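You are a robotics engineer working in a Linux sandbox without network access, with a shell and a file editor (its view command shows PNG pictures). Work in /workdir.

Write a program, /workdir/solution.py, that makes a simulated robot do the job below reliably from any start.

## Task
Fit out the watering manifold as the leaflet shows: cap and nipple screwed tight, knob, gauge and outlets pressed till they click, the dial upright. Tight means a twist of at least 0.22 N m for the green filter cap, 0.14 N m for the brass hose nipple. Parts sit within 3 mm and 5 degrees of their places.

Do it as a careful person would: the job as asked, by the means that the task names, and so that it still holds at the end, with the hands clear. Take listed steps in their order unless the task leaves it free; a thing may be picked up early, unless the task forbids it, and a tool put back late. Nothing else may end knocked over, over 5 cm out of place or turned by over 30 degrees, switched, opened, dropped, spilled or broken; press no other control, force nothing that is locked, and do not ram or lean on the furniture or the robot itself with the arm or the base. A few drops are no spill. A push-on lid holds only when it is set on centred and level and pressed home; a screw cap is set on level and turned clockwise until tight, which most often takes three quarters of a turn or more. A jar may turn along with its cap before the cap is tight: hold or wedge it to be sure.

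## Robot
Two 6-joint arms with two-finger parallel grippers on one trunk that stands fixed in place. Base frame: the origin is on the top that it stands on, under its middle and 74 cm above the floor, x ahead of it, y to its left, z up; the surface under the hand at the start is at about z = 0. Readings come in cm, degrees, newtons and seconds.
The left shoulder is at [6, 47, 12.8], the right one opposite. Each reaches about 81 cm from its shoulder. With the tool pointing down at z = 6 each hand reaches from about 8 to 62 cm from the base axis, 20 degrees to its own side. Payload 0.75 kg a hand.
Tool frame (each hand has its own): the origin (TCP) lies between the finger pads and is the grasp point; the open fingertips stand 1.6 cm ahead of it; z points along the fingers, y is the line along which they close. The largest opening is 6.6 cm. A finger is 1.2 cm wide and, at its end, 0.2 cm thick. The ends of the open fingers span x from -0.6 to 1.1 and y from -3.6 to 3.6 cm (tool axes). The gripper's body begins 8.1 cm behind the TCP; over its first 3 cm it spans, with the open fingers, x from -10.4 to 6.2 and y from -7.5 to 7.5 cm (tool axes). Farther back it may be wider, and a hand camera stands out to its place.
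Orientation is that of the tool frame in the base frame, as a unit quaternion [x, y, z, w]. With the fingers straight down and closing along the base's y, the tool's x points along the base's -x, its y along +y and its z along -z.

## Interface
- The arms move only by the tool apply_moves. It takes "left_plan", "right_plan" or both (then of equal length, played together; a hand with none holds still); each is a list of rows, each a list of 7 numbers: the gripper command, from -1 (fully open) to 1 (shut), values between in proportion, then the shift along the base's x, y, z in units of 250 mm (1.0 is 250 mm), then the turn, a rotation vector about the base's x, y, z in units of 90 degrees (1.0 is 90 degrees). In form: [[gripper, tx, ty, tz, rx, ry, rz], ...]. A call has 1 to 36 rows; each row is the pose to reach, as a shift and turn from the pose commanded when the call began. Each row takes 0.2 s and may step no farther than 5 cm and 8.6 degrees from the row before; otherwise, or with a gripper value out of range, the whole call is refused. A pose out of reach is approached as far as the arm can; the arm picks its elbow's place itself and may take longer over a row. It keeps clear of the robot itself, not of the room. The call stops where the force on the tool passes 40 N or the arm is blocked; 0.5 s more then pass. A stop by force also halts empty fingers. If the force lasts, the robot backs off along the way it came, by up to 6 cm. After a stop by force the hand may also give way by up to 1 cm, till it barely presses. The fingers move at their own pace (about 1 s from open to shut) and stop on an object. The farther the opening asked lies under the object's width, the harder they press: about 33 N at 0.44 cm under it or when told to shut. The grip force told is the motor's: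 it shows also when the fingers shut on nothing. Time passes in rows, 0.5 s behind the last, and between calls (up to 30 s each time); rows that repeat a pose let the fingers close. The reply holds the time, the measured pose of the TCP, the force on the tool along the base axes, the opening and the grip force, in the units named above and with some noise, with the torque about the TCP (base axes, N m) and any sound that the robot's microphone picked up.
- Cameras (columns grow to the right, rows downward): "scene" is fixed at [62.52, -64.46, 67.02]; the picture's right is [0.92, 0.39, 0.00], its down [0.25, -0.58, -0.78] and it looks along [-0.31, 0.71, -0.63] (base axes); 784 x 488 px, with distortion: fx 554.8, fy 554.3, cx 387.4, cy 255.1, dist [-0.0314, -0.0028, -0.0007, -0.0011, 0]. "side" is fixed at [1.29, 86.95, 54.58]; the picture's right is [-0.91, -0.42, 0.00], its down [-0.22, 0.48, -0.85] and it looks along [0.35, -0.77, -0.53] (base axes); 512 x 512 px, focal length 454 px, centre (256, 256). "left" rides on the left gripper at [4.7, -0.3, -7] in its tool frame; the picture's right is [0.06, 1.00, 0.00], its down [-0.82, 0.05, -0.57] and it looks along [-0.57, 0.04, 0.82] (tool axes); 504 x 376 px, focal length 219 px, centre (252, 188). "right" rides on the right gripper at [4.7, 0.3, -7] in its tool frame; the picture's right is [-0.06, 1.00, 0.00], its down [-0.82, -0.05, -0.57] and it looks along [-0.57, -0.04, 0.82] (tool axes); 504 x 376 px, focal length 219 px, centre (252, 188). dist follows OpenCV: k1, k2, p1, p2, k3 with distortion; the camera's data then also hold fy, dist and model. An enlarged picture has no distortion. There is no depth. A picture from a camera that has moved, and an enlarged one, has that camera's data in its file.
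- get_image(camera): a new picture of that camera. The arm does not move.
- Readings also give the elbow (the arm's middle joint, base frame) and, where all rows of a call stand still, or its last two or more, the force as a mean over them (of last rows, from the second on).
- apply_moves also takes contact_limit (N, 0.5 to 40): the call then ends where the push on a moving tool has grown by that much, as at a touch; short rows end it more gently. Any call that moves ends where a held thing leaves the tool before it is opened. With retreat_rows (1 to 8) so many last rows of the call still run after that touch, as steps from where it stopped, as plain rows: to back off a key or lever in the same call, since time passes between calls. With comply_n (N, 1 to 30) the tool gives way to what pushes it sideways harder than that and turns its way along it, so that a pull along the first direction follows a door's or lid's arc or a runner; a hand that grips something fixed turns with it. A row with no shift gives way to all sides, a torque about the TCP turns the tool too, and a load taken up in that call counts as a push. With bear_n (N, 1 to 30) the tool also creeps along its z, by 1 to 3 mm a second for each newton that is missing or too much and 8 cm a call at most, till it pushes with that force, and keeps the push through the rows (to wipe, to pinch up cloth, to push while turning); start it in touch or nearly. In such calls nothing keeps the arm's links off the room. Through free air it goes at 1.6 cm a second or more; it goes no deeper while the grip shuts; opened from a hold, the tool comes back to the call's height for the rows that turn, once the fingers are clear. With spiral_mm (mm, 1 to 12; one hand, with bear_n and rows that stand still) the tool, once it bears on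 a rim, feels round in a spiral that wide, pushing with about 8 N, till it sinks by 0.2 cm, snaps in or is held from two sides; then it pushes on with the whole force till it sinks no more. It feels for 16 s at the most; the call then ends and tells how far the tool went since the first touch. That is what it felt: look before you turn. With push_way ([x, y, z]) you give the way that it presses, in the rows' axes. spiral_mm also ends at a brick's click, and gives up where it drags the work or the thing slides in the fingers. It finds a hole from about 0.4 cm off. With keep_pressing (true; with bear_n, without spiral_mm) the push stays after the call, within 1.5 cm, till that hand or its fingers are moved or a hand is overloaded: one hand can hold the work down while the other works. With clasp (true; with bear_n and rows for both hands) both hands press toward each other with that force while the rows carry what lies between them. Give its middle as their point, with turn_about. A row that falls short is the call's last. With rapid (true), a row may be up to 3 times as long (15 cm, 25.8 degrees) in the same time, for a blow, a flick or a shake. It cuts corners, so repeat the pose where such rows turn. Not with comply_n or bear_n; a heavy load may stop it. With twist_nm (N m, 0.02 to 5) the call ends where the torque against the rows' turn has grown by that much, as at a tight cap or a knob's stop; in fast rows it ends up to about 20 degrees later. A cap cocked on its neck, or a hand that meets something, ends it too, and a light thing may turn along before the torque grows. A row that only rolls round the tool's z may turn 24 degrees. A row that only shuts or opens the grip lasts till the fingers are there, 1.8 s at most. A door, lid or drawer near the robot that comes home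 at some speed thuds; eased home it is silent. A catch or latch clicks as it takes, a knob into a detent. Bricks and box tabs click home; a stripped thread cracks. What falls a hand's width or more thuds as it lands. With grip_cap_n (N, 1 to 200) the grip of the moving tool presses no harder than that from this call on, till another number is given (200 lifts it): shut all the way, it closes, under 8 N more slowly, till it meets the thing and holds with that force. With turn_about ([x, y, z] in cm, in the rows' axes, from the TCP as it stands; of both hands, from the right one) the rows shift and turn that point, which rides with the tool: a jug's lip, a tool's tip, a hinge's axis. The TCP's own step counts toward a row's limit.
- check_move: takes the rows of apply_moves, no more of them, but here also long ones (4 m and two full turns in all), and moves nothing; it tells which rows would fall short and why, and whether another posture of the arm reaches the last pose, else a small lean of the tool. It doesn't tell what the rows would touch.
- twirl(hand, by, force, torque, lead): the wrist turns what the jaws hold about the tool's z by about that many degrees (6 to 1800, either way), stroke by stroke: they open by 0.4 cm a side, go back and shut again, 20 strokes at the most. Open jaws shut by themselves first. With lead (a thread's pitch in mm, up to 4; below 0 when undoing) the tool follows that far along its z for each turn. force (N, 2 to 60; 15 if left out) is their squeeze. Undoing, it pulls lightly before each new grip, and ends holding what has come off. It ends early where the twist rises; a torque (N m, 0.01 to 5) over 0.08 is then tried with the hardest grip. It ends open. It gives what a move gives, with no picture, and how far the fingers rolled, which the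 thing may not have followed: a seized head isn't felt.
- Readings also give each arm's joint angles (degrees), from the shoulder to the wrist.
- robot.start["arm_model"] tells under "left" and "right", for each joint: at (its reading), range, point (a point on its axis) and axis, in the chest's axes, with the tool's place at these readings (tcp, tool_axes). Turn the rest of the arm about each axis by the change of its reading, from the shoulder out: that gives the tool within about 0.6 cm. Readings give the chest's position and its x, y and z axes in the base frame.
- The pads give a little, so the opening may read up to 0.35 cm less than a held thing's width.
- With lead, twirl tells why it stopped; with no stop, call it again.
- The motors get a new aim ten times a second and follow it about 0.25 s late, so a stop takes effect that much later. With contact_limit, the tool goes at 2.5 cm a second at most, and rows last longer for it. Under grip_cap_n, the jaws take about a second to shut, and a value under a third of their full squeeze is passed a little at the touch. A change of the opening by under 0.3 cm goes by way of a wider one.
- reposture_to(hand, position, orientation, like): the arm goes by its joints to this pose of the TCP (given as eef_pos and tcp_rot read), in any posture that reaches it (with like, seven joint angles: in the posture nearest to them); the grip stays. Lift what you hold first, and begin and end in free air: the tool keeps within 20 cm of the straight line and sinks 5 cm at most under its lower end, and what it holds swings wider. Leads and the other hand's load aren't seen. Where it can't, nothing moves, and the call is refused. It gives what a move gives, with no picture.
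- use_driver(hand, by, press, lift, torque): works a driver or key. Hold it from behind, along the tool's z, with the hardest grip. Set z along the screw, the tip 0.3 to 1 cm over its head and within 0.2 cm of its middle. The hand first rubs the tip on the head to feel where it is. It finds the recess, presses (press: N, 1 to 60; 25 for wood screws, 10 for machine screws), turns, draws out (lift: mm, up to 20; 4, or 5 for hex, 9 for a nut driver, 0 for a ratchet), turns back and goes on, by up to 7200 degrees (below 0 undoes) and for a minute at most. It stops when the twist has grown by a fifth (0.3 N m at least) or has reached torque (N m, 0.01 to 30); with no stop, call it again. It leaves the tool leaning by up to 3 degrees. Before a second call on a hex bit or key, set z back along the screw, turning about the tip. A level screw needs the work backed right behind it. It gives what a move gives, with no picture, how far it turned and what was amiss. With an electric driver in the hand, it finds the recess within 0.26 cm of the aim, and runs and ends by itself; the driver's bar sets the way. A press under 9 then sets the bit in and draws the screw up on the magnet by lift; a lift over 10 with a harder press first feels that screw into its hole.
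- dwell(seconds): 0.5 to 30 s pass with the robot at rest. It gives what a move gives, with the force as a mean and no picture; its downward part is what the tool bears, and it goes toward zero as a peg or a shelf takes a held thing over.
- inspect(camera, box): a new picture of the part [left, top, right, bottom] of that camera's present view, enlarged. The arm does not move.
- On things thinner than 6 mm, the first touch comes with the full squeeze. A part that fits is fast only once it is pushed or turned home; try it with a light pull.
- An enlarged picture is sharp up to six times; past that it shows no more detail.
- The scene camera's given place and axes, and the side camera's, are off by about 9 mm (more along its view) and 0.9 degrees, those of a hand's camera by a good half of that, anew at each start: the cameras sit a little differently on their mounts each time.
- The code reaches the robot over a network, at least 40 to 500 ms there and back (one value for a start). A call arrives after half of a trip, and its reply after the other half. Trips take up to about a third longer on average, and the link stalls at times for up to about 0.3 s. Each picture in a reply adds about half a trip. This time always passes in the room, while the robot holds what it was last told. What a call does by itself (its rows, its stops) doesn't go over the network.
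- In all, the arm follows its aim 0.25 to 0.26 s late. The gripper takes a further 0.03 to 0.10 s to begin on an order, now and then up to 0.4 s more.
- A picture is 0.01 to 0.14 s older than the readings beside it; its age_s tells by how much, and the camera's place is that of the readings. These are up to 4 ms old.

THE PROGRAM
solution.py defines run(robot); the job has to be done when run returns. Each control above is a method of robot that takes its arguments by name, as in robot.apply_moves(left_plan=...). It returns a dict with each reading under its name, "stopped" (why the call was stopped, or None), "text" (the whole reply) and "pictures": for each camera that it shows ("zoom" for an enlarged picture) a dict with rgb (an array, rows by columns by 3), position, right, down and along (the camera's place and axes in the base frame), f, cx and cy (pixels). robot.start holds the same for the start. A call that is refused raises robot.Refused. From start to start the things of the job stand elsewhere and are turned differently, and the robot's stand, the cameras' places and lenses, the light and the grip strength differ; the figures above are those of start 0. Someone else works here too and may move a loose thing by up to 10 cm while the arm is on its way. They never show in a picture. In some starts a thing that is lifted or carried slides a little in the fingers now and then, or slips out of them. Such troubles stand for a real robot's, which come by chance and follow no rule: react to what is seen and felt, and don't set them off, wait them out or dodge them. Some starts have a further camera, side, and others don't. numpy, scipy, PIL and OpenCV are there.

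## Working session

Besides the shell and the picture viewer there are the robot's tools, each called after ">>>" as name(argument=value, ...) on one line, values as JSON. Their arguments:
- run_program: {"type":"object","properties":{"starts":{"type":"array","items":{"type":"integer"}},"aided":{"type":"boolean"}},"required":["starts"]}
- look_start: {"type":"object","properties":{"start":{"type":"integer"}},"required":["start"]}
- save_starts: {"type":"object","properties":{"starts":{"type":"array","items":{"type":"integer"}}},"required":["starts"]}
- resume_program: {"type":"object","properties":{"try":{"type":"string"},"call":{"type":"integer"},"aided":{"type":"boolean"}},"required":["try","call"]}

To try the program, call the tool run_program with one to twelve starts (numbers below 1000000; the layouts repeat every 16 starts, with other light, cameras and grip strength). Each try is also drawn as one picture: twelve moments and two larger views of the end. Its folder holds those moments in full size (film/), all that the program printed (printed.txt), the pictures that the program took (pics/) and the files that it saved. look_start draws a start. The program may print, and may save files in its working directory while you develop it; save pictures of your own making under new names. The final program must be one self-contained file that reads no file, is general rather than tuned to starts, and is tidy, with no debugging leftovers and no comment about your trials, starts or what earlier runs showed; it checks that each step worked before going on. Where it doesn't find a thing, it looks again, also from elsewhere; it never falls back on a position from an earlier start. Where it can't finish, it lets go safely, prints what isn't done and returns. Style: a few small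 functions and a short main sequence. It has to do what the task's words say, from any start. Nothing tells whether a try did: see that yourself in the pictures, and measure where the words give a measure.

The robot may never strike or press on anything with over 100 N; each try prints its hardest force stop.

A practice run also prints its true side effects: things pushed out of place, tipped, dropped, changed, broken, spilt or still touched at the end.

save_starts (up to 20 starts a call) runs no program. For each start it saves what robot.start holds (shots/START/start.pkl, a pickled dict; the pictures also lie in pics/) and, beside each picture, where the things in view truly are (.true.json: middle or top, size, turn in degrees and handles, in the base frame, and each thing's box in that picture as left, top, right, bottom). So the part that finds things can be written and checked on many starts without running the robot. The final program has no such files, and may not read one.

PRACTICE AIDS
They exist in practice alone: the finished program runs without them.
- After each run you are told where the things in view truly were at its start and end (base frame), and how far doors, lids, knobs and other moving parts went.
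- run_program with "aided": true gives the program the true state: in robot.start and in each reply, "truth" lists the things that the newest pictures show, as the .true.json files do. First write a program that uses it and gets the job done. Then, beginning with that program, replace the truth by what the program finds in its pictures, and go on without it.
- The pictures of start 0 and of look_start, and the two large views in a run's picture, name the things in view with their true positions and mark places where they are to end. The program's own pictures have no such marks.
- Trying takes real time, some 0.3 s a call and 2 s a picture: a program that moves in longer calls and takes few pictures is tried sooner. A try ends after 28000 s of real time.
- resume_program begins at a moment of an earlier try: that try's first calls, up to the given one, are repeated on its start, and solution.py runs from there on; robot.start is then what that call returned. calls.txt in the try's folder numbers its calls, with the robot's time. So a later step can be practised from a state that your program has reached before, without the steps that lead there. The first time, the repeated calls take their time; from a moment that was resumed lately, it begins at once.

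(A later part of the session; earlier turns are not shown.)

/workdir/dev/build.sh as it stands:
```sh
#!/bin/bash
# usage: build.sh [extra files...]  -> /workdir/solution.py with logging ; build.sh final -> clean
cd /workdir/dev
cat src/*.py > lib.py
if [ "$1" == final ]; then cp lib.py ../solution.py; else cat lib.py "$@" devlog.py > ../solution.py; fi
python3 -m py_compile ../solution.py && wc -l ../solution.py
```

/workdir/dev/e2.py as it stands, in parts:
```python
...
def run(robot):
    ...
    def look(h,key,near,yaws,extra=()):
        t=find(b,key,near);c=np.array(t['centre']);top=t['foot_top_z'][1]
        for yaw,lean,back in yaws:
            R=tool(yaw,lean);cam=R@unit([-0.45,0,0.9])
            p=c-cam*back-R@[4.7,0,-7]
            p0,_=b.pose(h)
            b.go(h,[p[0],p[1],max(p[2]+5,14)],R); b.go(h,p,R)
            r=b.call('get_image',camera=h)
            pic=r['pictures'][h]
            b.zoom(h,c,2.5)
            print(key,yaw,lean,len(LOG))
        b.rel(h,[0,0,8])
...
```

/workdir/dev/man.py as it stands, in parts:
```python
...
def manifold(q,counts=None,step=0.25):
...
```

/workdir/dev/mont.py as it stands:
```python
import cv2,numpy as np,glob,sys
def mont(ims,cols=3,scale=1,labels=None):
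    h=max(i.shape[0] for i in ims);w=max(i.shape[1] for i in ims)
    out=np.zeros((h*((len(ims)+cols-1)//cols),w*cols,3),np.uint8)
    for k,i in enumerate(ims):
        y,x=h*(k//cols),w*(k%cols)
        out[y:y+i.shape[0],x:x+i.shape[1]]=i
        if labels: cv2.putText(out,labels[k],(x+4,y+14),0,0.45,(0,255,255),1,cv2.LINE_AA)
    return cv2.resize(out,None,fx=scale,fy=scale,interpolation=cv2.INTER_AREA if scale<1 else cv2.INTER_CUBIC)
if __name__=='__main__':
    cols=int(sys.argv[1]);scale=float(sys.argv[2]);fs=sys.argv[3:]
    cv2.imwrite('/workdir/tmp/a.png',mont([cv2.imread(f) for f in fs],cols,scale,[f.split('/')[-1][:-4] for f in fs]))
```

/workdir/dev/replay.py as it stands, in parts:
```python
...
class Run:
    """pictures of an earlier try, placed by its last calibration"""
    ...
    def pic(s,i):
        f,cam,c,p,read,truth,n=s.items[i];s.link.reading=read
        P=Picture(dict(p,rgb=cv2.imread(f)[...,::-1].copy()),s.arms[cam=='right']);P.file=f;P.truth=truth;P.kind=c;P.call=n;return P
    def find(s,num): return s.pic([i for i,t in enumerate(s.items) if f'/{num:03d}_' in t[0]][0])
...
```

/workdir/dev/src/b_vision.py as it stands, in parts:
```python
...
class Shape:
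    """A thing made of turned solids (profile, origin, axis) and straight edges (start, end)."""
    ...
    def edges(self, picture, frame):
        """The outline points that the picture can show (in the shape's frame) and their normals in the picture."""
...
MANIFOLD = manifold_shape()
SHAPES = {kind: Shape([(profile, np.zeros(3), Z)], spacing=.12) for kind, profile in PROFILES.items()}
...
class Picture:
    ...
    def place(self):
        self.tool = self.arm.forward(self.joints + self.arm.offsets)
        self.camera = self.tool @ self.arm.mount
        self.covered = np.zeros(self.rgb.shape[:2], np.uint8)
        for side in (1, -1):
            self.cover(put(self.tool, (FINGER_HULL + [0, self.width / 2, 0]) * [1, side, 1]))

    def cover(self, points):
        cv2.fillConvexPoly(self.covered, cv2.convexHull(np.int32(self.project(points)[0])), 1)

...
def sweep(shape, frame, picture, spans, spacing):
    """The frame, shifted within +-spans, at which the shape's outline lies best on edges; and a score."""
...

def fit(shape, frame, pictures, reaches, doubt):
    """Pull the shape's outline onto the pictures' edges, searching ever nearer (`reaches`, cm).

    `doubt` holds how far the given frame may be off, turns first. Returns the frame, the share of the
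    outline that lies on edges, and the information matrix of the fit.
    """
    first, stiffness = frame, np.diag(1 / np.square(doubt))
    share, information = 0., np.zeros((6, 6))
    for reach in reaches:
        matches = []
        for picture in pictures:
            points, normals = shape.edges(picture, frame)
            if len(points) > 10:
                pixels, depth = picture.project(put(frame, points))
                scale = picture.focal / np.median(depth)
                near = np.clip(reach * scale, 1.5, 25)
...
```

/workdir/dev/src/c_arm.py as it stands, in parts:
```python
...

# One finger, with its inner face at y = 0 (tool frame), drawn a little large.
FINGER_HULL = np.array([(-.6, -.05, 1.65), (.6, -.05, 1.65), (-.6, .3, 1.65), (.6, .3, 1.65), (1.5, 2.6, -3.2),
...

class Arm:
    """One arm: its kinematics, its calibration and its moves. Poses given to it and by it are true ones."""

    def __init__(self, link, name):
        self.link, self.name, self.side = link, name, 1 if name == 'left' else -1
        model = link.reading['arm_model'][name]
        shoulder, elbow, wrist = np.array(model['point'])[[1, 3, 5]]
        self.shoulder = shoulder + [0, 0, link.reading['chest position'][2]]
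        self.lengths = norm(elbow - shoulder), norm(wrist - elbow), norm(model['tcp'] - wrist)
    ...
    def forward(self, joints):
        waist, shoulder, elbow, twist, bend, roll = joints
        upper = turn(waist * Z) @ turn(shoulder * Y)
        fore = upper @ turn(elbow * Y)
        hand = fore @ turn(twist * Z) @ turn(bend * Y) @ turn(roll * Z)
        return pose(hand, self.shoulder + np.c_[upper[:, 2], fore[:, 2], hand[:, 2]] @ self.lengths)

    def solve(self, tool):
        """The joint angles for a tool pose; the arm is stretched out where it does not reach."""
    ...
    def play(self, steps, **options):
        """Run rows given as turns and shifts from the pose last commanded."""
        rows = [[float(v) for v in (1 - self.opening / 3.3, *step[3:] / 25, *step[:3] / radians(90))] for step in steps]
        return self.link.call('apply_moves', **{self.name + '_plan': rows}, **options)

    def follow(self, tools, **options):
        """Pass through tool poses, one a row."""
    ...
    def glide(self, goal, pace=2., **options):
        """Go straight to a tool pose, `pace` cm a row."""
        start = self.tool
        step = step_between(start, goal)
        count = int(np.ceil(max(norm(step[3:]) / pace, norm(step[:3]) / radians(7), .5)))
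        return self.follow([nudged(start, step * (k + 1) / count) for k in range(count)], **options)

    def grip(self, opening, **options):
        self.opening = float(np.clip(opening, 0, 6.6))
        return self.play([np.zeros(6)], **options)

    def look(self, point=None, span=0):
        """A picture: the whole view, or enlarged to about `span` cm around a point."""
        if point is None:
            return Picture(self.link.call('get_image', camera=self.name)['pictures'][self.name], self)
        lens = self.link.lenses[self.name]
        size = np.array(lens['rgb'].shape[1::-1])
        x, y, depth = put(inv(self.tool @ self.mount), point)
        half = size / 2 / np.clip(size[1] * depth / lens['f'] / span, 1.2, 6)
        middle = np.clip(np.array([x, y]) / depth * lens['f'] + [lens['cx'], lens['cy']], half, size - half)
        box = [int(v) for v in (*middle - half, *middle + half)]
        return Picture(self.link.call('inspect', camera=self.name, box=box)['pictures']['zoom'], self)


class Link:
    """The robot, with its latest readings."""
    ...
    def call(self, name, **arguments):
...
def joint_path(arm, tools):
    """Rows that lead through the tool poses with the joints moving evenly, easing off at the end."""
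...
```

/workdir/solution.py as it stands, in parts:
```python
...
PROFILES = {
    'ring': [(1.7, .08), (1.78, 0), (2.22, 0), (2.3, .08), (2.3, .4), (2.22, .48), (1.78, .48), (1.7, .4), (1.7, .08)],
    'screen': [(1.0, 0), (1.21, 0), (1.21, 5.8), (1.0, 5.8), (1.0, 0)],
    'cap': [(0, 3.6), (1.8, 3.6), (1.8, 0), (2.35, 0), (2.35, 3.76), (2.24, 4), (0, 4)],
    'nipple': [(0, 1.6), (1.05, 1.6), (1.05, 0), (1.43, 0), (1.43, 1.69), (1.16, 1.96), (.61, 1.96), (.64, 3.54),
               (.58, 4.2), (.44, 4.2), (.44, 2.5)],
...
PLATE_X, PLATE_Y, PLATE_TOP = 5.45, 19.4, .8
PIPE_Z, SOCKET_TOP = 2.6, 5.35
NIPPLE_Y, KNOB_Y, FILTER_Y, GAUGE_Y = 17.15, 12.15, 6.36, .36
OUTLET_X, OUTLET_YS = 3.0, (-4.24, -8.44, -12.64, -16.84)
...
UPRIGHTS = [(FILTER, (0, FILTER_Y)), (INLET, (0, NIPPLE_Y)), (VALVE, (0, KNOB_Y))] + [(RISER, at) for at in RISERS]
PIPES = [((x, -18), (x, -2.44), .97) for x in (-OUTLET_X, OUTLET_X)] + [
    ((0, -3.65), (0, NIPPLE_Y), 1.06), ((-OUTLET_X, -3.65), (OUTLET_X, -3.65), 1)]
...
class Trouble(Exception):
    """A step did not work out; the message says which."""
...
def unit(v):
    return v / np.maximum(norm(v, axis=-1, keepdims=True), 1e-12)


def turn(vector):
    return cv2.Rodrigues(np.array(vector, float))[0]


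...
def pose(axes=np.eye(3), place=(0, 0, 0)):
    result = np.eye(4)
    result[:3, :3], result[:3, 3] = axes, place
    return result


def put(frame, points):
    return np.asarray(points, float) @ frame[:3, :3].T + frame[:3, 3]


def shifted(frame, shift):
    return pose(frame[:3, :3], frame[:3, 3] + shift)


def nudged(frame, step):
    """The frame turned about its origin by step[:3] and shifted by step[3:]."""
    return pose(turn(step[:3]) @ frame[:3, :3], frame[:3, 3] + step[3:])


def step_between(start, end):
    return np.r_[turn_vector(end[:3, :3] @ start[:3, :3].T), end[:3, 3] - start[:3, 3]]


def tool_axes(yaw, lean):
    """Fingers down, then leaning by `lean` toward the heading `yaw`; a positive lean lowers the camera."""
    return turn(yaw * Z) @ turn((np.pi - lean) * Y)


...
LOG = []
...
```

View /workdir/tmp/a.png

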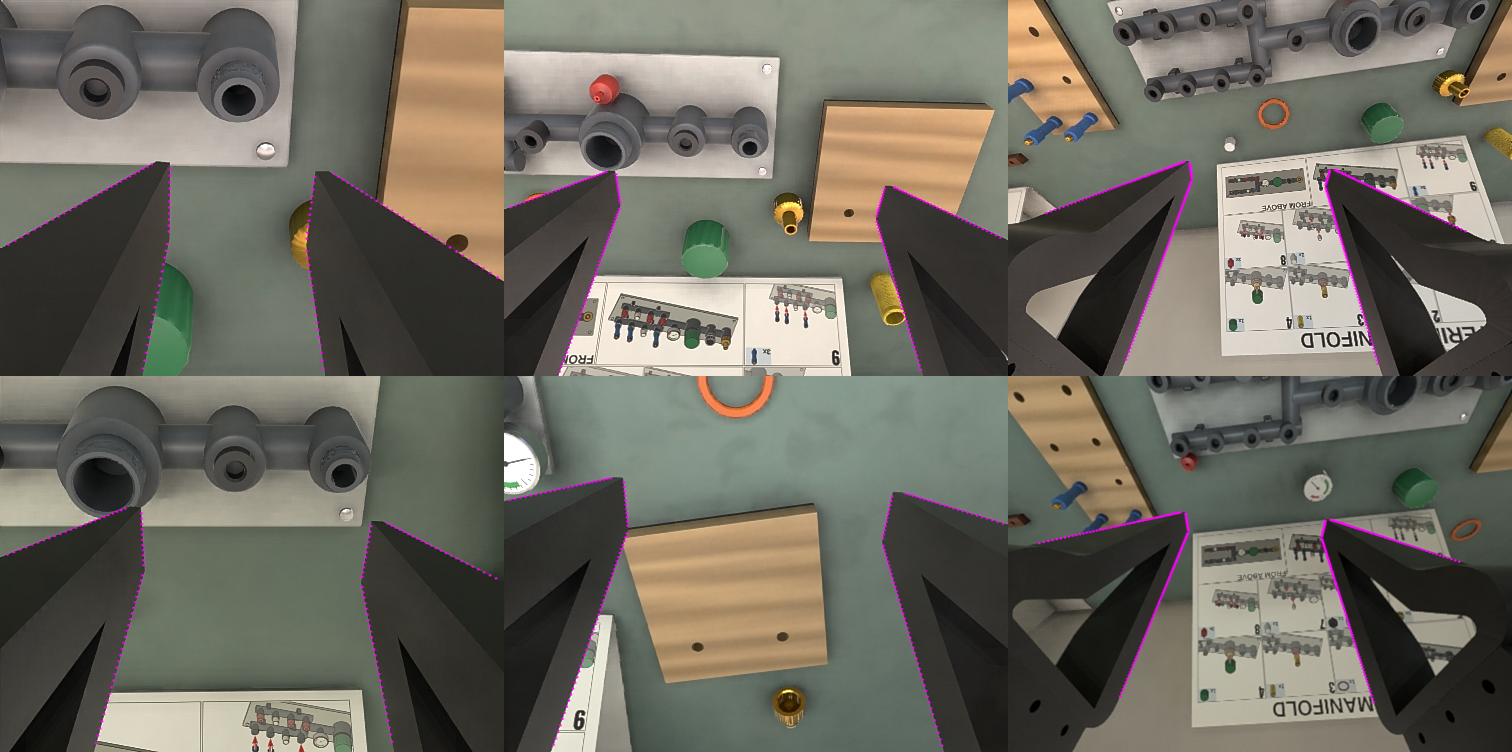

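```bash
cd /workdir/dev
python3 - <<'E'
import re
p='src/c_arm.py';s=open(p).read()
a=s.index('# One finger');b=s.index('class Arm')
s=s[:a]+'''# A finger in the tool frame, y counted from its inner face: its outline seen from the side, and its edges
# as the hand camera sees them.
PAD = np.array([(-2.44, 0, -5), (-.11, 0, 1.61), (.89, 0, 1.61), (1.84, 0, -3.2)])
FINGER_EDGES = np.array([[(.89, .15, 1.61), (1.4, 1.31, -.97)], [(.89, 0, 1.61), (-.11, 0, 1.61)],
                         [(-.11, 0, 1.61), (-1.28, .32, -1.7)]])
FINGER_HULL = np.array([(-.15, -.03, 1.66), (.93, -.03, 1.66), (.93, .25, 1.66), (2.05, 2.7, -3.6), (-2.6, .6, -5.2),
                        (-2.6, 4, -5.2), (1.5, 4.5, -5)])


def both_fingers(points, width):
    return [(points + [0, width / 2, 0]) * [1, side, 1] for side in (1, -1)]


'''+s[b:]
s=s.replace('''    def grip(self, opening''','''    def settle(self, goal, point, across=.06, upright=.12, tries=7):
        """Work against the joints' friction till `point` (tool frame) is where it would be at the goal pose."""
        gain = np.ones(3)
        for attempt in range(tries + 1):
            tool = self.tool
            miss = put(goal, point) - put(tool, point)
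            if attempt == tries or (norm(miss[:2]) < across and abs(miss[2]) < upright):
                return miss
            swing = step_between(tool, goal)[:3]
            swing *= norm(swing) > radians(.6)
            miss[2] *= abs(miss[2]) > upright / 2
            shift = np.clip(miss * gain, -abs(miss) - .15, abs(miss) + .15) - np.cross(swing, tool[:3, :3] @ point)
            count = int(max(norm(shift) / .6, norm(swing) / radians(3))) + 1
            self.play([np.r_[swing, shift] * (k + 1) / count for k in range(count)])
            moved = put(self.tool, point) - put(tool, point)
            gain = np.where(moved * miss < .3 * miss ** 2, 1.8, .9)

    def grip(self, opening''')
s=s.replace("x, y, depth = put(inv(self.tool @ self.mount), point)","x, y, depth = put(inv(self.tool @ self.mount), point)")
open(p,'w').write(s)

p='src/b_vision.py';s=open(p).read()
s=s.replace('''        for side in (1, -1):
            self.cover(put(self.tool, (FINGER_HULL + [0, self.width / 2, 0]) * [1, side, 1]))
''','''        for finger in both_fingers(FINGER_HULL, self.width):
            self.cover(put(self.tool, finger))
''')
s=s.replace("def fit(shape, frame, pictures, reaches, doubt):","def fit(shape, frame, pictures, reaches, doubt, axes=np.eye(3)):")
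s=s.replace("`doubt` holds how far the given frame may be off, turns first. Returns the frame, the share of the\n    outline that lies on edges, and the information matrix of the fit.","`doubt` holds how far the given frame may be off about and along `axes`. Returns the frame, the share\n    of the outline that lies on edges, and the information matrix of the fit.")
s=s.replace("    first, stiffness = frame, np.diag(1 / np.square(doubt))\n","    root = np.kron(np.eye(2), axes) / doubt\n    first, stiffness = frame, root @ root.T\n")
open(p,'w').write(s)
E
cat > src/d_calib.py <<'E'
# ---------------------------------------------------------------- calibration

class Calibration:
    """The manifold's pose, the arms' joint offsets and the cameras' mounts, from all sightings so far."""

    DOUBT = np.r_[np.tile(np.r_[radians([.3, .3, .3, 3, 3, 3]), radians([.6] * 3), [.6] * 3], 2), 1, 50, 50, .3]

    def __init__(self, arms):
        self.arms, self.values = arms, np.zeros(28)
        self.sightings, self.fingers = [], []
        self.guess = self.manifold = None

    def adopt(self, values):
        for arm, own in zip(self.arms, values[:24].reshape(2, 12)):
            arm.offsets, arm.mount = own[:6], nudged(arm.design_mount, own[6:])
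        self.manifold = nudged(self.guess, np.r_[0, 0, values[24:]])

    def misfit(self, values):
        self.adopt(values)
        misses = [values / self.DOUBT]
        for arm, joints, seen, anchor, weight in self.sightings:
            camera = arm.forward(joints + arm.offsets) @ arm.mount
            misses.append(weight @ step_between(camera @ seen @ anchor, self.manifold @ anchor))
        for arm, seen, weight in self.fingers:
            misses.append(weight @ step_between(arm.mount @ seen, np.eye(4)))
        return np.concatenate(misses)

    def update(self):
        self.values = least_squares(self.misfit, self.values, x_scale=np.minimum(self.DOUBT, 1), loss='soft_l1',
                                    f_scale=2, max_nfev=5, ftol=1e-3).x
        self.adopt(self.values)

    @staticmethod
    def weight(information, transfer, noise):
        spread = transfer @ inv(information + 1e-3 * np.eye(6)) @ transfer.T + np.diag(np.repeat(noise, 3) ** 2)
        return np.linalg.cholesky(inv(spread)).T

    def note_manifold(self, picture, frame, information):
        """Take in where a picture shows the manifold."""
        if self.guess is None:
            self.guess = pose(turn(np.arctan2(frame[1, 0], frame[0, 0]) * Z), frame[:3, 3] * [1, 1, 0])
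        middle, transfer = MANIFOLD.edges(picture, frame)[0].mean(0), np.eye(6)
        transfer[3:, :3] = np.cross(frame[:3, :3] @ middle, np.eye(3))
        self.sightings.append((picture.arm, picture.joints, inv(picture.camera) @ frame, pose(place=middle),
                               self.weight(information, transfer, (radians(.12), .03))))
        self.update()

    def note_fingers(self, picture):
        """Take in where a picture shows the fingertips."""
        shape = Shape([], np.vstack(both_fingers(FINGER_EDGES, picture.width)), .03)
        picture.covered[:] = 0
        frame, share, information = fit(shape, picture.tool, [picture], (.3, .2, .1, .05), (.005,) * 3 + (.2,) * 3)
        if share > .6:
            weight = self.weight(information, np.kron(np.eye(2), picture.tool[:3, :3].T), (radians(.2), .015))
            self.fingers.append((picture.arm, inv(picture.camera) @ frame, weight))
            self.update()
        return share > .6


def spot_manifold(picture, frame, spans, yaws):
    """Search a picture for the manifold around a frame; returns what `fit` returns."""
    tries = [sweep(MANIFOLD, nudged(frame, np.r_[0, 0, yaw, 0, 0, 0]), picture, spans, .5) for yaw in radians(yaws)]
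    tries.sort(key=lambda item: -item[1])
    best = frame, 0, None
    for start, _ in tries[:3]:
        found = fit(MANIFOLD, start, [picture], (1, 1, .7, .5, .3, .2, .1), (.1, .1, .1, 2, 2, 2))
        if found[1] > best[1] and len(MANIFOLD.edges(picture, found[0])[0]) > 500:
            best = found
        if best[1] > .66:
            break
    return best


E
cat > src/f_room.py <<'E'
# ---------------------------------------------------------------- keeping clear

CELL, CORNER, GRID = .25, np.array([-20., -85.]), (420, 680)
MARGINS = (.25, .5, 1, 1.75)


def cells(points):
    """Row and column of the table's grid under each point."""
    index = np.clip((np.asarray(points)[..., :2] - CORNER) / CELL + .5, 0, np.array(GRID) - 1).astype(int)
    return index[..., 0], index[..., 1]


def stamp(heights, points, radius, top):
    """Raise the height map to `top` within `radius` of the points' convex hull."""
    hull, area = cv2.convexHull(np.int32(np.c_[cells(points)][:, ::-1])), np.zeros(GRID, np.uint8)
    cv2.fillConvexPoly(area, hull, 1)
    cv2.polylines(area, [hull], True, 1, max(1, int(2 * radius / CELL + .5)))
    np.maximum(heights, area * np.float32(top), out=heights)


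def surface(kind, frame=np.eye(4), count=12):
    """Points on the circles of a part's profile: one row of points for each corner of the profile."""
    angles = np.linspace(0, 2 * np.pi, count, endpoint=False)
    return put(frame, [np.c_[r * np.cos(angles), r * np.sin(angles), np.full(count, z)] for r, z in PROFILES[kind]])


def block_points(xs, ys, zs, spacing=1.3):
    """Points on the faces of a box."""
    ticks = [np.linspace(a, b, int((b - a) / spacing) + 2) for a, b in (xs, ys, zs)]
    points = np.array(list(product(*ticks)))
    return points[((points == points.min(0)) | (points == points.max(0))).any(1)]


HAND_BODY = np.vstack([block_points((-3.8, 3.8), (-7.7, 7.7), (-11, -7.7)), block_points((3, 6.5), (-2, 2), (-8, -5.3)),
                       block_points((-10.8, 6.5), (-4, 4), (-12, -7.7), 1.7),
                       block_points((-4.5, 4.5), (-4.5, 4.5), (-23, -13), 3)])
FINGER_BODY = np.array([(-.11 - .35 * back + x * (1 + .55 * back), y * (.15 + .45 * back), 1.61 - back)
                        for back in (0, .5, 1, 1.7, 2.5, 3.5, 4.5, 6, 7.5) for x in (0, .5, 1) for y in (0, .5, 1)])


def hand_points(opening):
    return np.vstack([HAND_BODY, *both_fingers(FINGER_BODY, opening)])


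class Room:
    """The heights of everything that the hands must keep off, widened by several margins."""

    def __init__(self, heights):
        kernels = [cv2.getStructuringElement(cv2.MORPH_ELLIPSE, (2 * int(m / CELL) + 1,) * 2) for m in MARGINS]
        self.heights, self.widened = heights, np.array([cv2.dilate(heights, kernel) for kernel in kernels])

    def clearance(self, points):
        """How many of the margins the points keep."""
        return int((self.widened[(slice(None), *cells(points))] <= points[:, 2]).all(1).sum())


def fixed_heights(arms, manifold, free_to):
    """The robot, the manifold, and the leaflets and the wall, taken to rise from x = `free_to` on."""
    x = CORNER[0] + CELL * np.arange(GRID[0], dtype=np.float32)
    heights = np.repeat(np.where(x > max(67, free_to + 5), 99, np.maximum(x - free_to, 0) * 1.4)[:, None], GRID[1], 1)
    stamp(heights, [(0, 0)], 5.5, 5)
    stamp(heights, [(0, 0), (-10, 0)], 4, 99)
    for arm in arms:
        for radius, top in ((10.8, 1), (7.5, 8.5), (5.5, 18)):
            stamp(heights, [arm.shoulder], radius, top)
    if manifold is not None:
        stamp(heights, put(manifold, list(product((-PLATE_X, PLATE_X), (-PLATE_Y, PLATE_Y), [0]))), 0, PLATE_TOP)
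        for start, end, radius in PIPES:
            stamp(heights, put(manifold, [(*start, 0), (*end, 0)]), radius, PIPE_Z + radius)
        for profile, at in UPRIGHTS:
            for radius, top in profile[1:4:2]:
                stamp(heights, put(manifold, [(*at, 0)]), radius, top)
    return heights


def travel(arm, goal, room, load=np.zeros((0, 3))):
    """Move to a tool pose by the first of several ways that keeps the hand and its load clear."""
    start, points = arm.tool, np.vstack([hand_points(max(arm.width, arm.opening)), load])

    def raised(tool, height):
        for lift in np.arange(height - tool[2, 3], 0, -1.):
            if arm.slack(shifted(tool, lift * Z)) > -radians(6):
                return [shifted(tool, lift * Z)]
        return []

    def risk(path):
        risks = []
        for tool in path:
            near_end = min(norm(tool[:2, 3] - end[:2, 3]) for end in (start, goal)) < 2.5
            risks.append((1 if near_end else 3) - room.clearance(put(tool, points) - (.3 if near_end else 1.5) * Z))
        return np.maximum(risks, 0).sum()

    middle = pose(tool_axes(0, 0), (30, 25 * arm.side, 24))
    ways = [[start, *raised(start, height), *via, *raised(goal, height), goal]
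            for via in ([], [middle]) for height in (0, 13, 16, 20, 25)]
    best = None
    for way in ways:
        path = joint_path(arm, way)
        best = min(best or (np.inf,), (risk(path), path), key=lambda item: item[0])
        if best[0] == 0:
            break
    if arm.follow(best[1])['stopped']:
        raise Trouble('the arm was stopped on its way')
    if norm(arm.tool[:3, 3] - goal[:3, 3]) > 3:
        raise Trouble('the arm did not arrive')


E
cat > src/g_plan.py <<'E'
# ---------------------------------------------------------------- choosing grasps

# For each part: the height of the grip point, the width there, and how far the fingertips reach below it.
GRIPS = {'ring': (.26, 4.6, .2), 'screen': (4.9, 2.42, 1), 'cap': (2.8, 4.7, 1.4), 'nipple': (1.05, 2.86, .8),
         'knob': (2.5, 3, .75), 'gauge': (2.95, 4, .8), 'plug': (2.2, 1.6, .75), 'dripper': (2.1, 1.9, .7),
         'mister': (5.7, 1.54, .8)}
SCREWED = {'cap': .22, 'nipple': .14}
YAWS = radians(np.arange(0, 360, 15))


class Part:
    """A part and where it is: the frame has its origin at the foot and z along the axis."""

    def __init__(self, kind, frame):
        self.kind, self.frame, self.seated = kind, frame, False
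        self.radius, self.height = np.max(PROFILES[kind], axis=0)

    @property
    def middle(self):
        return put(self.frame, (0, 0, self.height / 2))

    @property
    def upright(self):
        return self.frame[2, 2] > np.cos(radians(6))

    @property
    def opening(self):
        return min(GRIPS[self.kind][1] + 1.3, 6.6)


def pad_point(down, depth):
    """The middle of the pad at `depth` above its lowest corner, for a direction `down` in the tool frame."""
    levels = PAD @ down
    lowest = levels.argmax()
    sides = (slice(None, lowest + 1), slice(None, lowest - 1, -1))
    return np.mean([[np.interp(levels[lowest] - depth, levels[side], c) for c in PAD[side].T] for side in sides], axis=0)


def grasp_pose(part, yaw, lean):
    """The tool pose that takes the part with the fingers closing across its axis."""
    height, width, depth = GRIPS[part.kind]
    axis = part.frame[:3, 2]
    axes = tool_axes(yaw, lean)
    axes = turn(np.cross(axes[:, 1], unit(axes[:, 1] - (axes[:, 1] @ axis) * axis))) @ axes
    if abs(axis[2]) < .9:
        height = min(height, part.height / 2 + .4)
        depth = min(depth, put(part.frame, height * Z)[2] - surface(part.kind, part.frame)[..., 2].min() - .25)
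    pad = pad_point(-axes[2], max(depth, .2))
    if part.kind in SCREWED and lean == 0:
        pad[0] = 0
    return pose(axes, put(part.frame, height * Z) - axes @ pad)


def pose_cost(arm, tool, points, room):
    """How unwelcome a tool pose is, with the approach from above; infinite where it cannot be used."""
    slack = min(arm.slack(tool), arm.slack(shifted(tool, 4 * Z)) + radians(5))
    if slack < 0:
        return np.inf
    joints = arm.solve(tool)
    crowding = (np.inf, 4, 1.5, .4, 0)[room.clearance(put(tool, points))]
    return crowding + 6 * max(0, radians(20) - slack) + .25 * abs(joints[5] - joints[0]) + .3 * abs(joints[3])


def picks(arms, part, room):
    """The usable grasps of a part where it lies: (cost, arm, yaw, lean)."""
    axis, points = part.frame[:3, 2], hand_points(part.opening)
    yaws = YAWS if abs(axis[2]) > .97 else np.arctan2(axis[1], axis[0]) + np.array([0, np.pi])
    found = []
    for lean, yaw in product(radians([-35, -25, -12, 0, 10, 20, 30, 40, 48, 55]), yaws):
        tool = grasp_pose(part, yaw, lean)
        for arm in arms:
            cost = pose_cost(arm, tool, points, room) + lean_cost(lean)
            if cost < np.inf:
                found.append((cost, arm, yaw, lean))
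    return sorted(found, key=lambda item: item[0])


def lean_cost(lean):
    return 5 * (lean - radians(8)) ** 2


def best_move(part, grasps, goals, room):
    """The cheapest grasp and goal frame with which a hand can bring the part to one of the goals."""
    points, best, tried = hand_points(GRIPS[part.kind][1] + .8), None, set()
    for cost, arm, yaw, lean in grasps:
        held = inv(grasp_pose(part, yaw, lean)) @ part.frame
        key = arm, tuple(np.round(held[:3, 2 if len(goals) > 1 else 0], 2))
        if key in tried or (best and cost > best[0]):
            continue
        tried.add(key)
        for goal in goals:
            tool = goal @ inv(held)
            total = cost + pose_cost(arm, tool, points, room) + lean_cost(np.arcsin(-tool[2, 0]))
            if total < (best[0] if best else np.inf) and tool[2, 2] < -.5:
                best = total, arm, yaw, lean, goal
    return best


def spun(frame):
    return [frame @ pose(turn(yaw * Z)) for yaw in YAWS]


E
cat > x2.py <<'E'
def say(*a):
    print(*a, file=open('say.txt', 'a'))


class Job:
    def __init__(self, robot):
        self.link = Link(robot)
        self.arms = [Arm(self.link, 'left'), Arm(self.link, 'right')]
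        self.cal = Calibration(self.arms)
        self.parts = []

    def room(self, without=None):
        free_to = max([47.5] + ([without.middle[0] + 2] if without else []))
        heights = fixed_heights(self.arms, self.cal.manifold, free_to)
        for part in self.parts:
            if part is not without:
                points = surface(part.kind, part.frame).reshape(-1, 3)
                stamp(heights, points, 0, points[:, 2].max())
        return Room(heights)

    def park(self, arm):
        goal = pose(tool_axes(0, 0), (30, 50 * arm.side, 26))
        if norm(arm.tool[:3, 3] - goal[:3, 3]) > 8:
            travel(arm, goal, self.room())

    def use(self, arm):
        self.park(self.arms[arm.side > 0])

    def calibrate(self, arm):
        s, cal = arm.side, self.cal
        self.use(arm)
        known = cal.manifold is not None
        for x, y in ((35, 8), (41, 8), (29, 8), (35, 20), (35, 0)):
            travel(arm, pose(tool_axes(0, 0), (x, y * s, 29)), self.room())
            p = arm.look()
            W, share, H = spot_manifold(p, cal.manifold, (3, 3, 1), range(-9, 10, 3)) if known else spot_manifold(p, pose(place=(x, 5, 0)), (7, 15, 0), range(-16, 17, 4))
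            say(arm.name, 'first', round(share, 2), W[:3, 3])
            if share > .5:
                cal.note_manifold(p, W, H)
                break
        for y, yaw, lean, d in ((0, 0, 20, 17), (0, -50, 25, 15), (3, -100, 0, 15), (10, -40, -10, 14), (5, 70, 10, 15)):
            target = put(cal.manifold, (0, y * s, 4))
            for k in range(30):
                A = tool_axes(radians(yaw * s), radians(lean))
                G = pose(A, target - d * A[:, 2] - 1.5 * A[:, 0])
                if arm.slack(G) > 0: break
                target = target + unit((arm.shoulder - target) * [1, 1, 0])
            travel(arm, G, self.room())
            p = arm.look()
            W, share, H = spot_manifold(p, cal.manifold, (2, 2, .5), (-4, 0, 4))
            e = step_between(cal.manifold, W)
            if share > .5:
                cal.note_manifold(p, W, H)
            say(k, round(share, 2), np.degrees(e[:3]), e[3:])
        for x, y, lean in ((14, 21, -8), (28, 21, 0), (41, 21, 0), (49, 21, 6), (49, 44, 6), (41, 44, 0), (28, 44, 0)):
            travel(arm, pose(tool_axes(0, radians(lean)), (x, y * s, 28)), self.room())
            arm.look()
            if y == 21 and x < 30:
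                arm.grip(3.)
                say('fingers', cal.note_fingers(arm.look(put(arm.tool, (0, 0, .8)), 4)))
                arm.grip(6.6)
        v = cal.values
        say(np.degrees(v[:9]), v[9:12], '\n', np.degrees(v[12:21]), v[21:24], cal.manifold[:3, 3], np.sqrt((cal.misfit(v)[28:].reshape(-1, 6) ** 2).mean(1)))
        _pk.dump((cal.guess, v), open('cal.pkl', 'wb'))


def truth_parts():
    seen = {}
    for _, _, r, _ in LOG:
        for t in r.get('truth') or []:
            seen[(t['name'], round(t['centre'][0]), round(t['centre'][1]))] = t
    parts = []
    for t in seen.values():
        kind = t['name'].split()[-1]
        if kind in PROFILES and t['tilt'] < 3:
            parts.append(Part(kind, pose(turn(radians(t['yaw']) * Z), (*t['centre'][:2], t['foot_top_z'][0]))))
    return parts


def brief(r):
    return ' | '.join(l for l in r['text'].split('\n') if not any(k in l for k in ('elbow', 'chest', 'angles', 'tcp_rot', 'allow', 'truth')))


def measure(arm, part):
    p = arm.look(part.middle, max(part.height, 2 * part.radius) + 4)
    W, _ = sweep(SHAPES[part.kind], part.frame, p, (1.2, 1.2, .4), .2)
    W, share, H = fit(SHAPES[part.kind], W, [p], (.3, .2, .1, .05), (.003, .003, .003, 1, 1, .3))
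    say('measure', part.kind, round(share, 2), W[:3, 3] - part.frame[:3, 3])
    part.frame = W


def run(robot):
    job = Job(robot)
    for arm in job.arms:
        job.calibrate(arm)
    job.parts = truth_parts()
    todo = [('ring', 0, FILTER_Y, 5.05, 6.89), ('screen', 0, FILTER_Y, 2., 6.89), ('cap', 0, FILTER_Y, 5.5, 6.89), ('nipple', 0, NIPPLE_Y, 4.6, 5.8),
            ('knob', 0, KNOB_Y, 4.15, 5.35), ('gauge', 0, GAUGE_Y, 4.15, 5.35), ('plug', 3, OUTLET_YS[1], 4.15, 5.35), ('dripper', -3, OUTLET_YS[0], 4.15, 5.35), ('mister', 3, OUTLET_YS[3], 4.15, 5.35)]
    for kind, x, y, z, mouth in todo:
        goal = job.cal.manifold @ pose(place=(x, y, z))
        options = []
        for part in job.parts:
            if part.kind == kind and not part.seated:
                room = job.room(part)
                g = [o for o in picks(job.arms, part, room) if kind not in SCREWED or o[3] == 0]
                m = best_move(part, g, spun(goal), room)
                if m: options.append((m, part, room))
        if not options:
            say('no plan', kind); continue
        (cost, arm, yaw, lean, goal), part, room = min(options, key=lambda o: o[0][0])
        say('\n==', kind, arm.name, round(cost, 1), np.degrees([yaw, lean]), 'call', len(LOG), job.link.reading['time_s'])
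        job.use(arm)
        arm.opening = part.opening
        G = grasp_pose(part, yaw, lean)
        travel(arm, shifted(G, 7 * Z), room)
        measure(arm, part)
        G = grasp_pose(part, yaw, lean)
        arm.glide(shifted(G, (part.height - GRIPS[kind][0] + 1.8) * Z))
        measure(arm, part)
        G = grasp_pose(part, yaw, lean)
        arm.glide(shifted(G, .2 * Z), 1.)
        n = len(LOG); miss = arm.settle(G, np.array([.3, 0, 1]), .1); say('settle', len(LOG) - n, miss)
        held = inv(arm.tool) @ part.frame
        r = arm.grip(0)
        say('grip', arm.width, r[arm.name + '_finger_force'])
        arm.glide(shifted(arm.tool, 4 * Z))
        lift = mouth - z + 1.5
        travel(arm, shifted(goal, lift * Z) @ inv(held), room, surface(kind, held).reshape(-1, 3))
        for k in range(2):
            p = arm.look(put(arm.tool @ held, (0, 0, part.height / 2)), max(part.height, 2 * part.radius) + 2)
            W, share, H = fit(SHAPES[kind], p.tool @ held, [p], (.3, .2, .1, .05), (.02, .03, .02, .3, .2, .3), p.tool[:3, :3])
            e = step_between(held, inv(p.tool) @ W); held = inv(p.tool) @ W
            p = arm.look(put(goal, (0, 0, mouth - z)), 11)
            p.cover(surface(kind, p.tool @ held).reshape(-1, 3))
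            M, sh, H = fit(MANIFOLD, job.cal.manifold, [p], (.3, .2, .1, .05), (.005,) * 3 + (.2,) * 3)
            local = M @ inv(job.cal.manifold) @ goal
            say('held', round(share, 2), np.degrees(e[:3]), e[3:], held[:3, 3], 'man', round(sh, 2), (local - goal)[:3, 3], 'w', arm.width)
            G = shifted(local, (mouth - z + .45) * Z) @ inv(held)
            if k == 0: arm.glide(shifted(G, .2 * Z), 1.)
            n = len(LOG); miss = arm.settle(G, held[:3, 3], .06, .2); say('settle', len(LOG) - n, miss)
        depth = lambda: (inv(local) @ arm.tool @ held)[:3, 3]
        if kind == 'ring':
            r = arm.glide(shifted(arm.tool, -(depth()[2] - .1) * Z), .3); say(depth(), brief(r))
        elif kind in SCREWED:
            r = arm.play([np.zeros(6)] * 8, bear_n=5); say(depth(), brief(r))
            for k in range(3):
                r = job.link.call('twirl', hand=arm.name, by=400, force=20, torque=SCREWED[kind] * 1.3, lead=2); say(depth(), brief(r))
                arm.look(put(goal, (0, 0, 2)), 10)
                if 'twist' in r['text'] or r['stopped']: break
        else:
            for force in (8, 14, 22, 30) if kind != 'screen' else (4,):
                r = arm.play([np.zeros(6)] * (8 if force < 10 else 5), bear_n=force, spiral_mm=5, push_way=[0, 0, -1]); say(force, depth(), brief(r))
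                if 'click' in r['text']: break
        arm.grip(GRIPS[kind][1] + .8)
        part.frame = arm.tool @ held; part.seated = True
        arm.glide(shifted(arm.tool, 5 * Z))
        measure(arm, part)
        say('seat', (inv(job.cal.manifold) @ part.frame)[:3, 3])
    for arm in job.arms:
        job.park(arm)
E
./build.sh x2.py
```

```text
914 ../solution.py
```

>>> run_program(starts=[3,4], aided=true)

```text
start 3: the program ran to its end; ended at 158 s after 98 calls; force stops 2, the hardest at 49 N; side effects: none; picture: runs/009_start3/film.png
truly, at the start (base frame, cm): yellow filter screen middle [20.6, -5.7, 2.9], turned 82.0 degrees; orange seal ring middle [22.5, 35.8, 0.3], turned -98.0 degrees; green filter cap middle [13.3, 21.9, 2.0], turned -56.0 degrees; brass hose nipple middle [44.0, -6.8, 2.1], turned 97.0 degrees; black tap knob middle [35.1, 1.2, 2.5], turned 22.0 degrees; pressure gauge middle [51.3, 43.9, 2.0], turned 161.0 degrees; white blanking plug middle [21.6, -1.6, 1.5], turned -23.0 degrees; white blanking plug middle [16.9, -32.2, 1.5], turned 11.0 degrees; red dripper middle [30.5, -23.6, 2.1], turned -61.0 degrees; red dripper middle [12.3, -23.7, 2.1], turned -147.0 degrees; red dripper middle [13.1, 0.0, 2.1], turned -132.0 degrees; blue mister middle [42.3, -36.8, 4.2], turned -69.0 degrees; blue mister middle [45.2, -29.7, 4.2], turned -69.0 degrees; blue mister middle [47.2, -35.0, 4.2], turned -69.0 degrees; outlet block middle [38.9, -35.1, 0.9], turned -69.0 degrees; fitting block middle [36.5, 29.5, 0.9], turned -90.0 degrees
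truly, at the end (base frame, cm): yellow filter screen middle [20.6, -5.7, 2.9], turned 82.0 degrees; orange seal ring middle [22.5, 35.8, 0.3], turned -98.0 degrees; green filter cap middle [13.3, 21.9, 2.0], turned -56.0 degrees; brass hose nipple middle [44.0, -6.8, 2.1], turned 97.0 degrees; black tap knob middle [35.1, 1.2, 2.5], turned 22.0 degrees; pressure gauge middle [51.3, 43.9, 2.0], turned 161.0 degrees; white blanking plug middle [21.6, -1.6, 1.5], turned -23.0 degrees; white blanking plug middle [16.9, -32.2, 1.5], turned 11.0 degrees; red dripper middle [30.5, -23.6, 2.1], turned -61.0 degrees; red dripper middle [12.3, -23.7, 2.1], turned -147.0 degrees; red dripper middle [13.1, 0.0, 2.1], turned -132.0 degrees; blue mister middle [42.3, -36.8, 4.2], turned -69.0 degrees; blue mister middle [45.2, -29.7, 4.2], turned -69.0 degrees; blue mister middle [47.2, -35.0, 4.2], turned -69.0 degrees; fitting block middle [36.5, 29.5, 0.9], turned -90.0 degrees; manifold leaflet middle [58.0, -0.9, 13.3], turned -93.0 degrees
Traceback (most recent call last):
  File "solution.py", line 909, in run
    _run(robot)
    ~~~~^^^^^^^
  File "solution.py", line 846, in run
    travel(arm, shifted(G, 7 * Z), room)
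    ~~~~~~^^^^^^^^^^^^^^^^^^^^^^^^^^^^^^
  File "solution.py", line 625, in travel
    raise Trouble('the arm was stopped on its way')
<run_path>.Trouble: the arm was stopped on its way

calls 99 real 229 cpu 22

start 4: the program ran to its end; ended at 651 s after 293 calls; force stops 0; side effects: none; picture: runs/009_start4/film.png
truly, at the start (base frame, cm): yellow filter screen middle [60.7, 25.4, 2.9], turned 29.0 degrees; orange seal ring middle [12.9, 4.5, 0.3], turned 12.0 degrees; green filter cap middle [19.8, 19.8, 2.0], turned 113.0 degrees; brass hose nipple middle [18.2, 40.9, 2.1], turned 5.0 degrees; black tap knob middle [32.4, 12.1, 2.5], turned -33.0 degrees; pressure gauge middle [49.7, 4.0, 2.0], turned -41.0 degrees; white blanking plug middle [41.1, -39.7, 1.5], turned 123.0 degrees; white blanking plug middle [23.9, 4.3, 1.5], turned 65.0 degrees; red dripper middle [53.7, -34.4, 2.1], turned -22.0 degrees; red dripper middle [12.0, -28.2, 2.1], turned 166.0 degrees; red dripper middle [24.4, -1.5, 2.1], turned 25.0 degrees; blue mister middle [38.2, -28.2, 4.2], turned -116.0 degrees; blue mister middle [45.4, -25.4, 4.2], turned -116.0 degrees; blue mister middle [42.9, -30.5, 4.2], turned -116.0 degrees; outlet block middle [37.1, -24.5, 0.9], turned -116.0 degrees; fitting block middle [41.5, 34.5, 0.9], turned -90.0 degrees
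truly, at the end (base frame, cm): yellow filter screen middle [60.7, 25.4, 2.9], turned 29.0 degrees; orange seal ring middle [36.5, 10.4, 5.5], turned 3.0 degrees; green filter cap middle [36.5, 10.4, 7.7], turned 96.0 degrees; brass hose nipple middle [18.2, 40.9, 2.1], turned 5.0 degrees; black tap knob middle [32.4, 12.1, 2.5], turned -33.0 degrees; pressure gauge middle [36.5, 4.4, 6.2], turned 45.0 degrees; white blanking plug middle [39.5, -4.4, 5.8], turned 133.0 degrees; white blanking plug middle [23.9, 4.3, 1.5], turned 65.0 degrees; red dripper middle [53.7, -34.4, 2.1], turned -22.0 degrees; red dripper middle [12.0, -28.2, 2.1], turned 166.0 degrees; red dripper middle [33.5, -0.2, 6.4], turned 46.0 degrees; blue mister middle [38.0, -28.3, 4.2], turned -117.0 degrees; blue mister middle [45.1, -25.7, 4.2], turned -117.0 degrees; blue mister middle [39.5, -12.8, 7.8], turned -120.0 degrees; eye nut middle [26.5, -46.5, 1.8], turned 0.0 degrees; eye nut middle [26.5, -53.5, 1.8], turned 0.0 degrees
calls 294 real 1048 cpu 36
```

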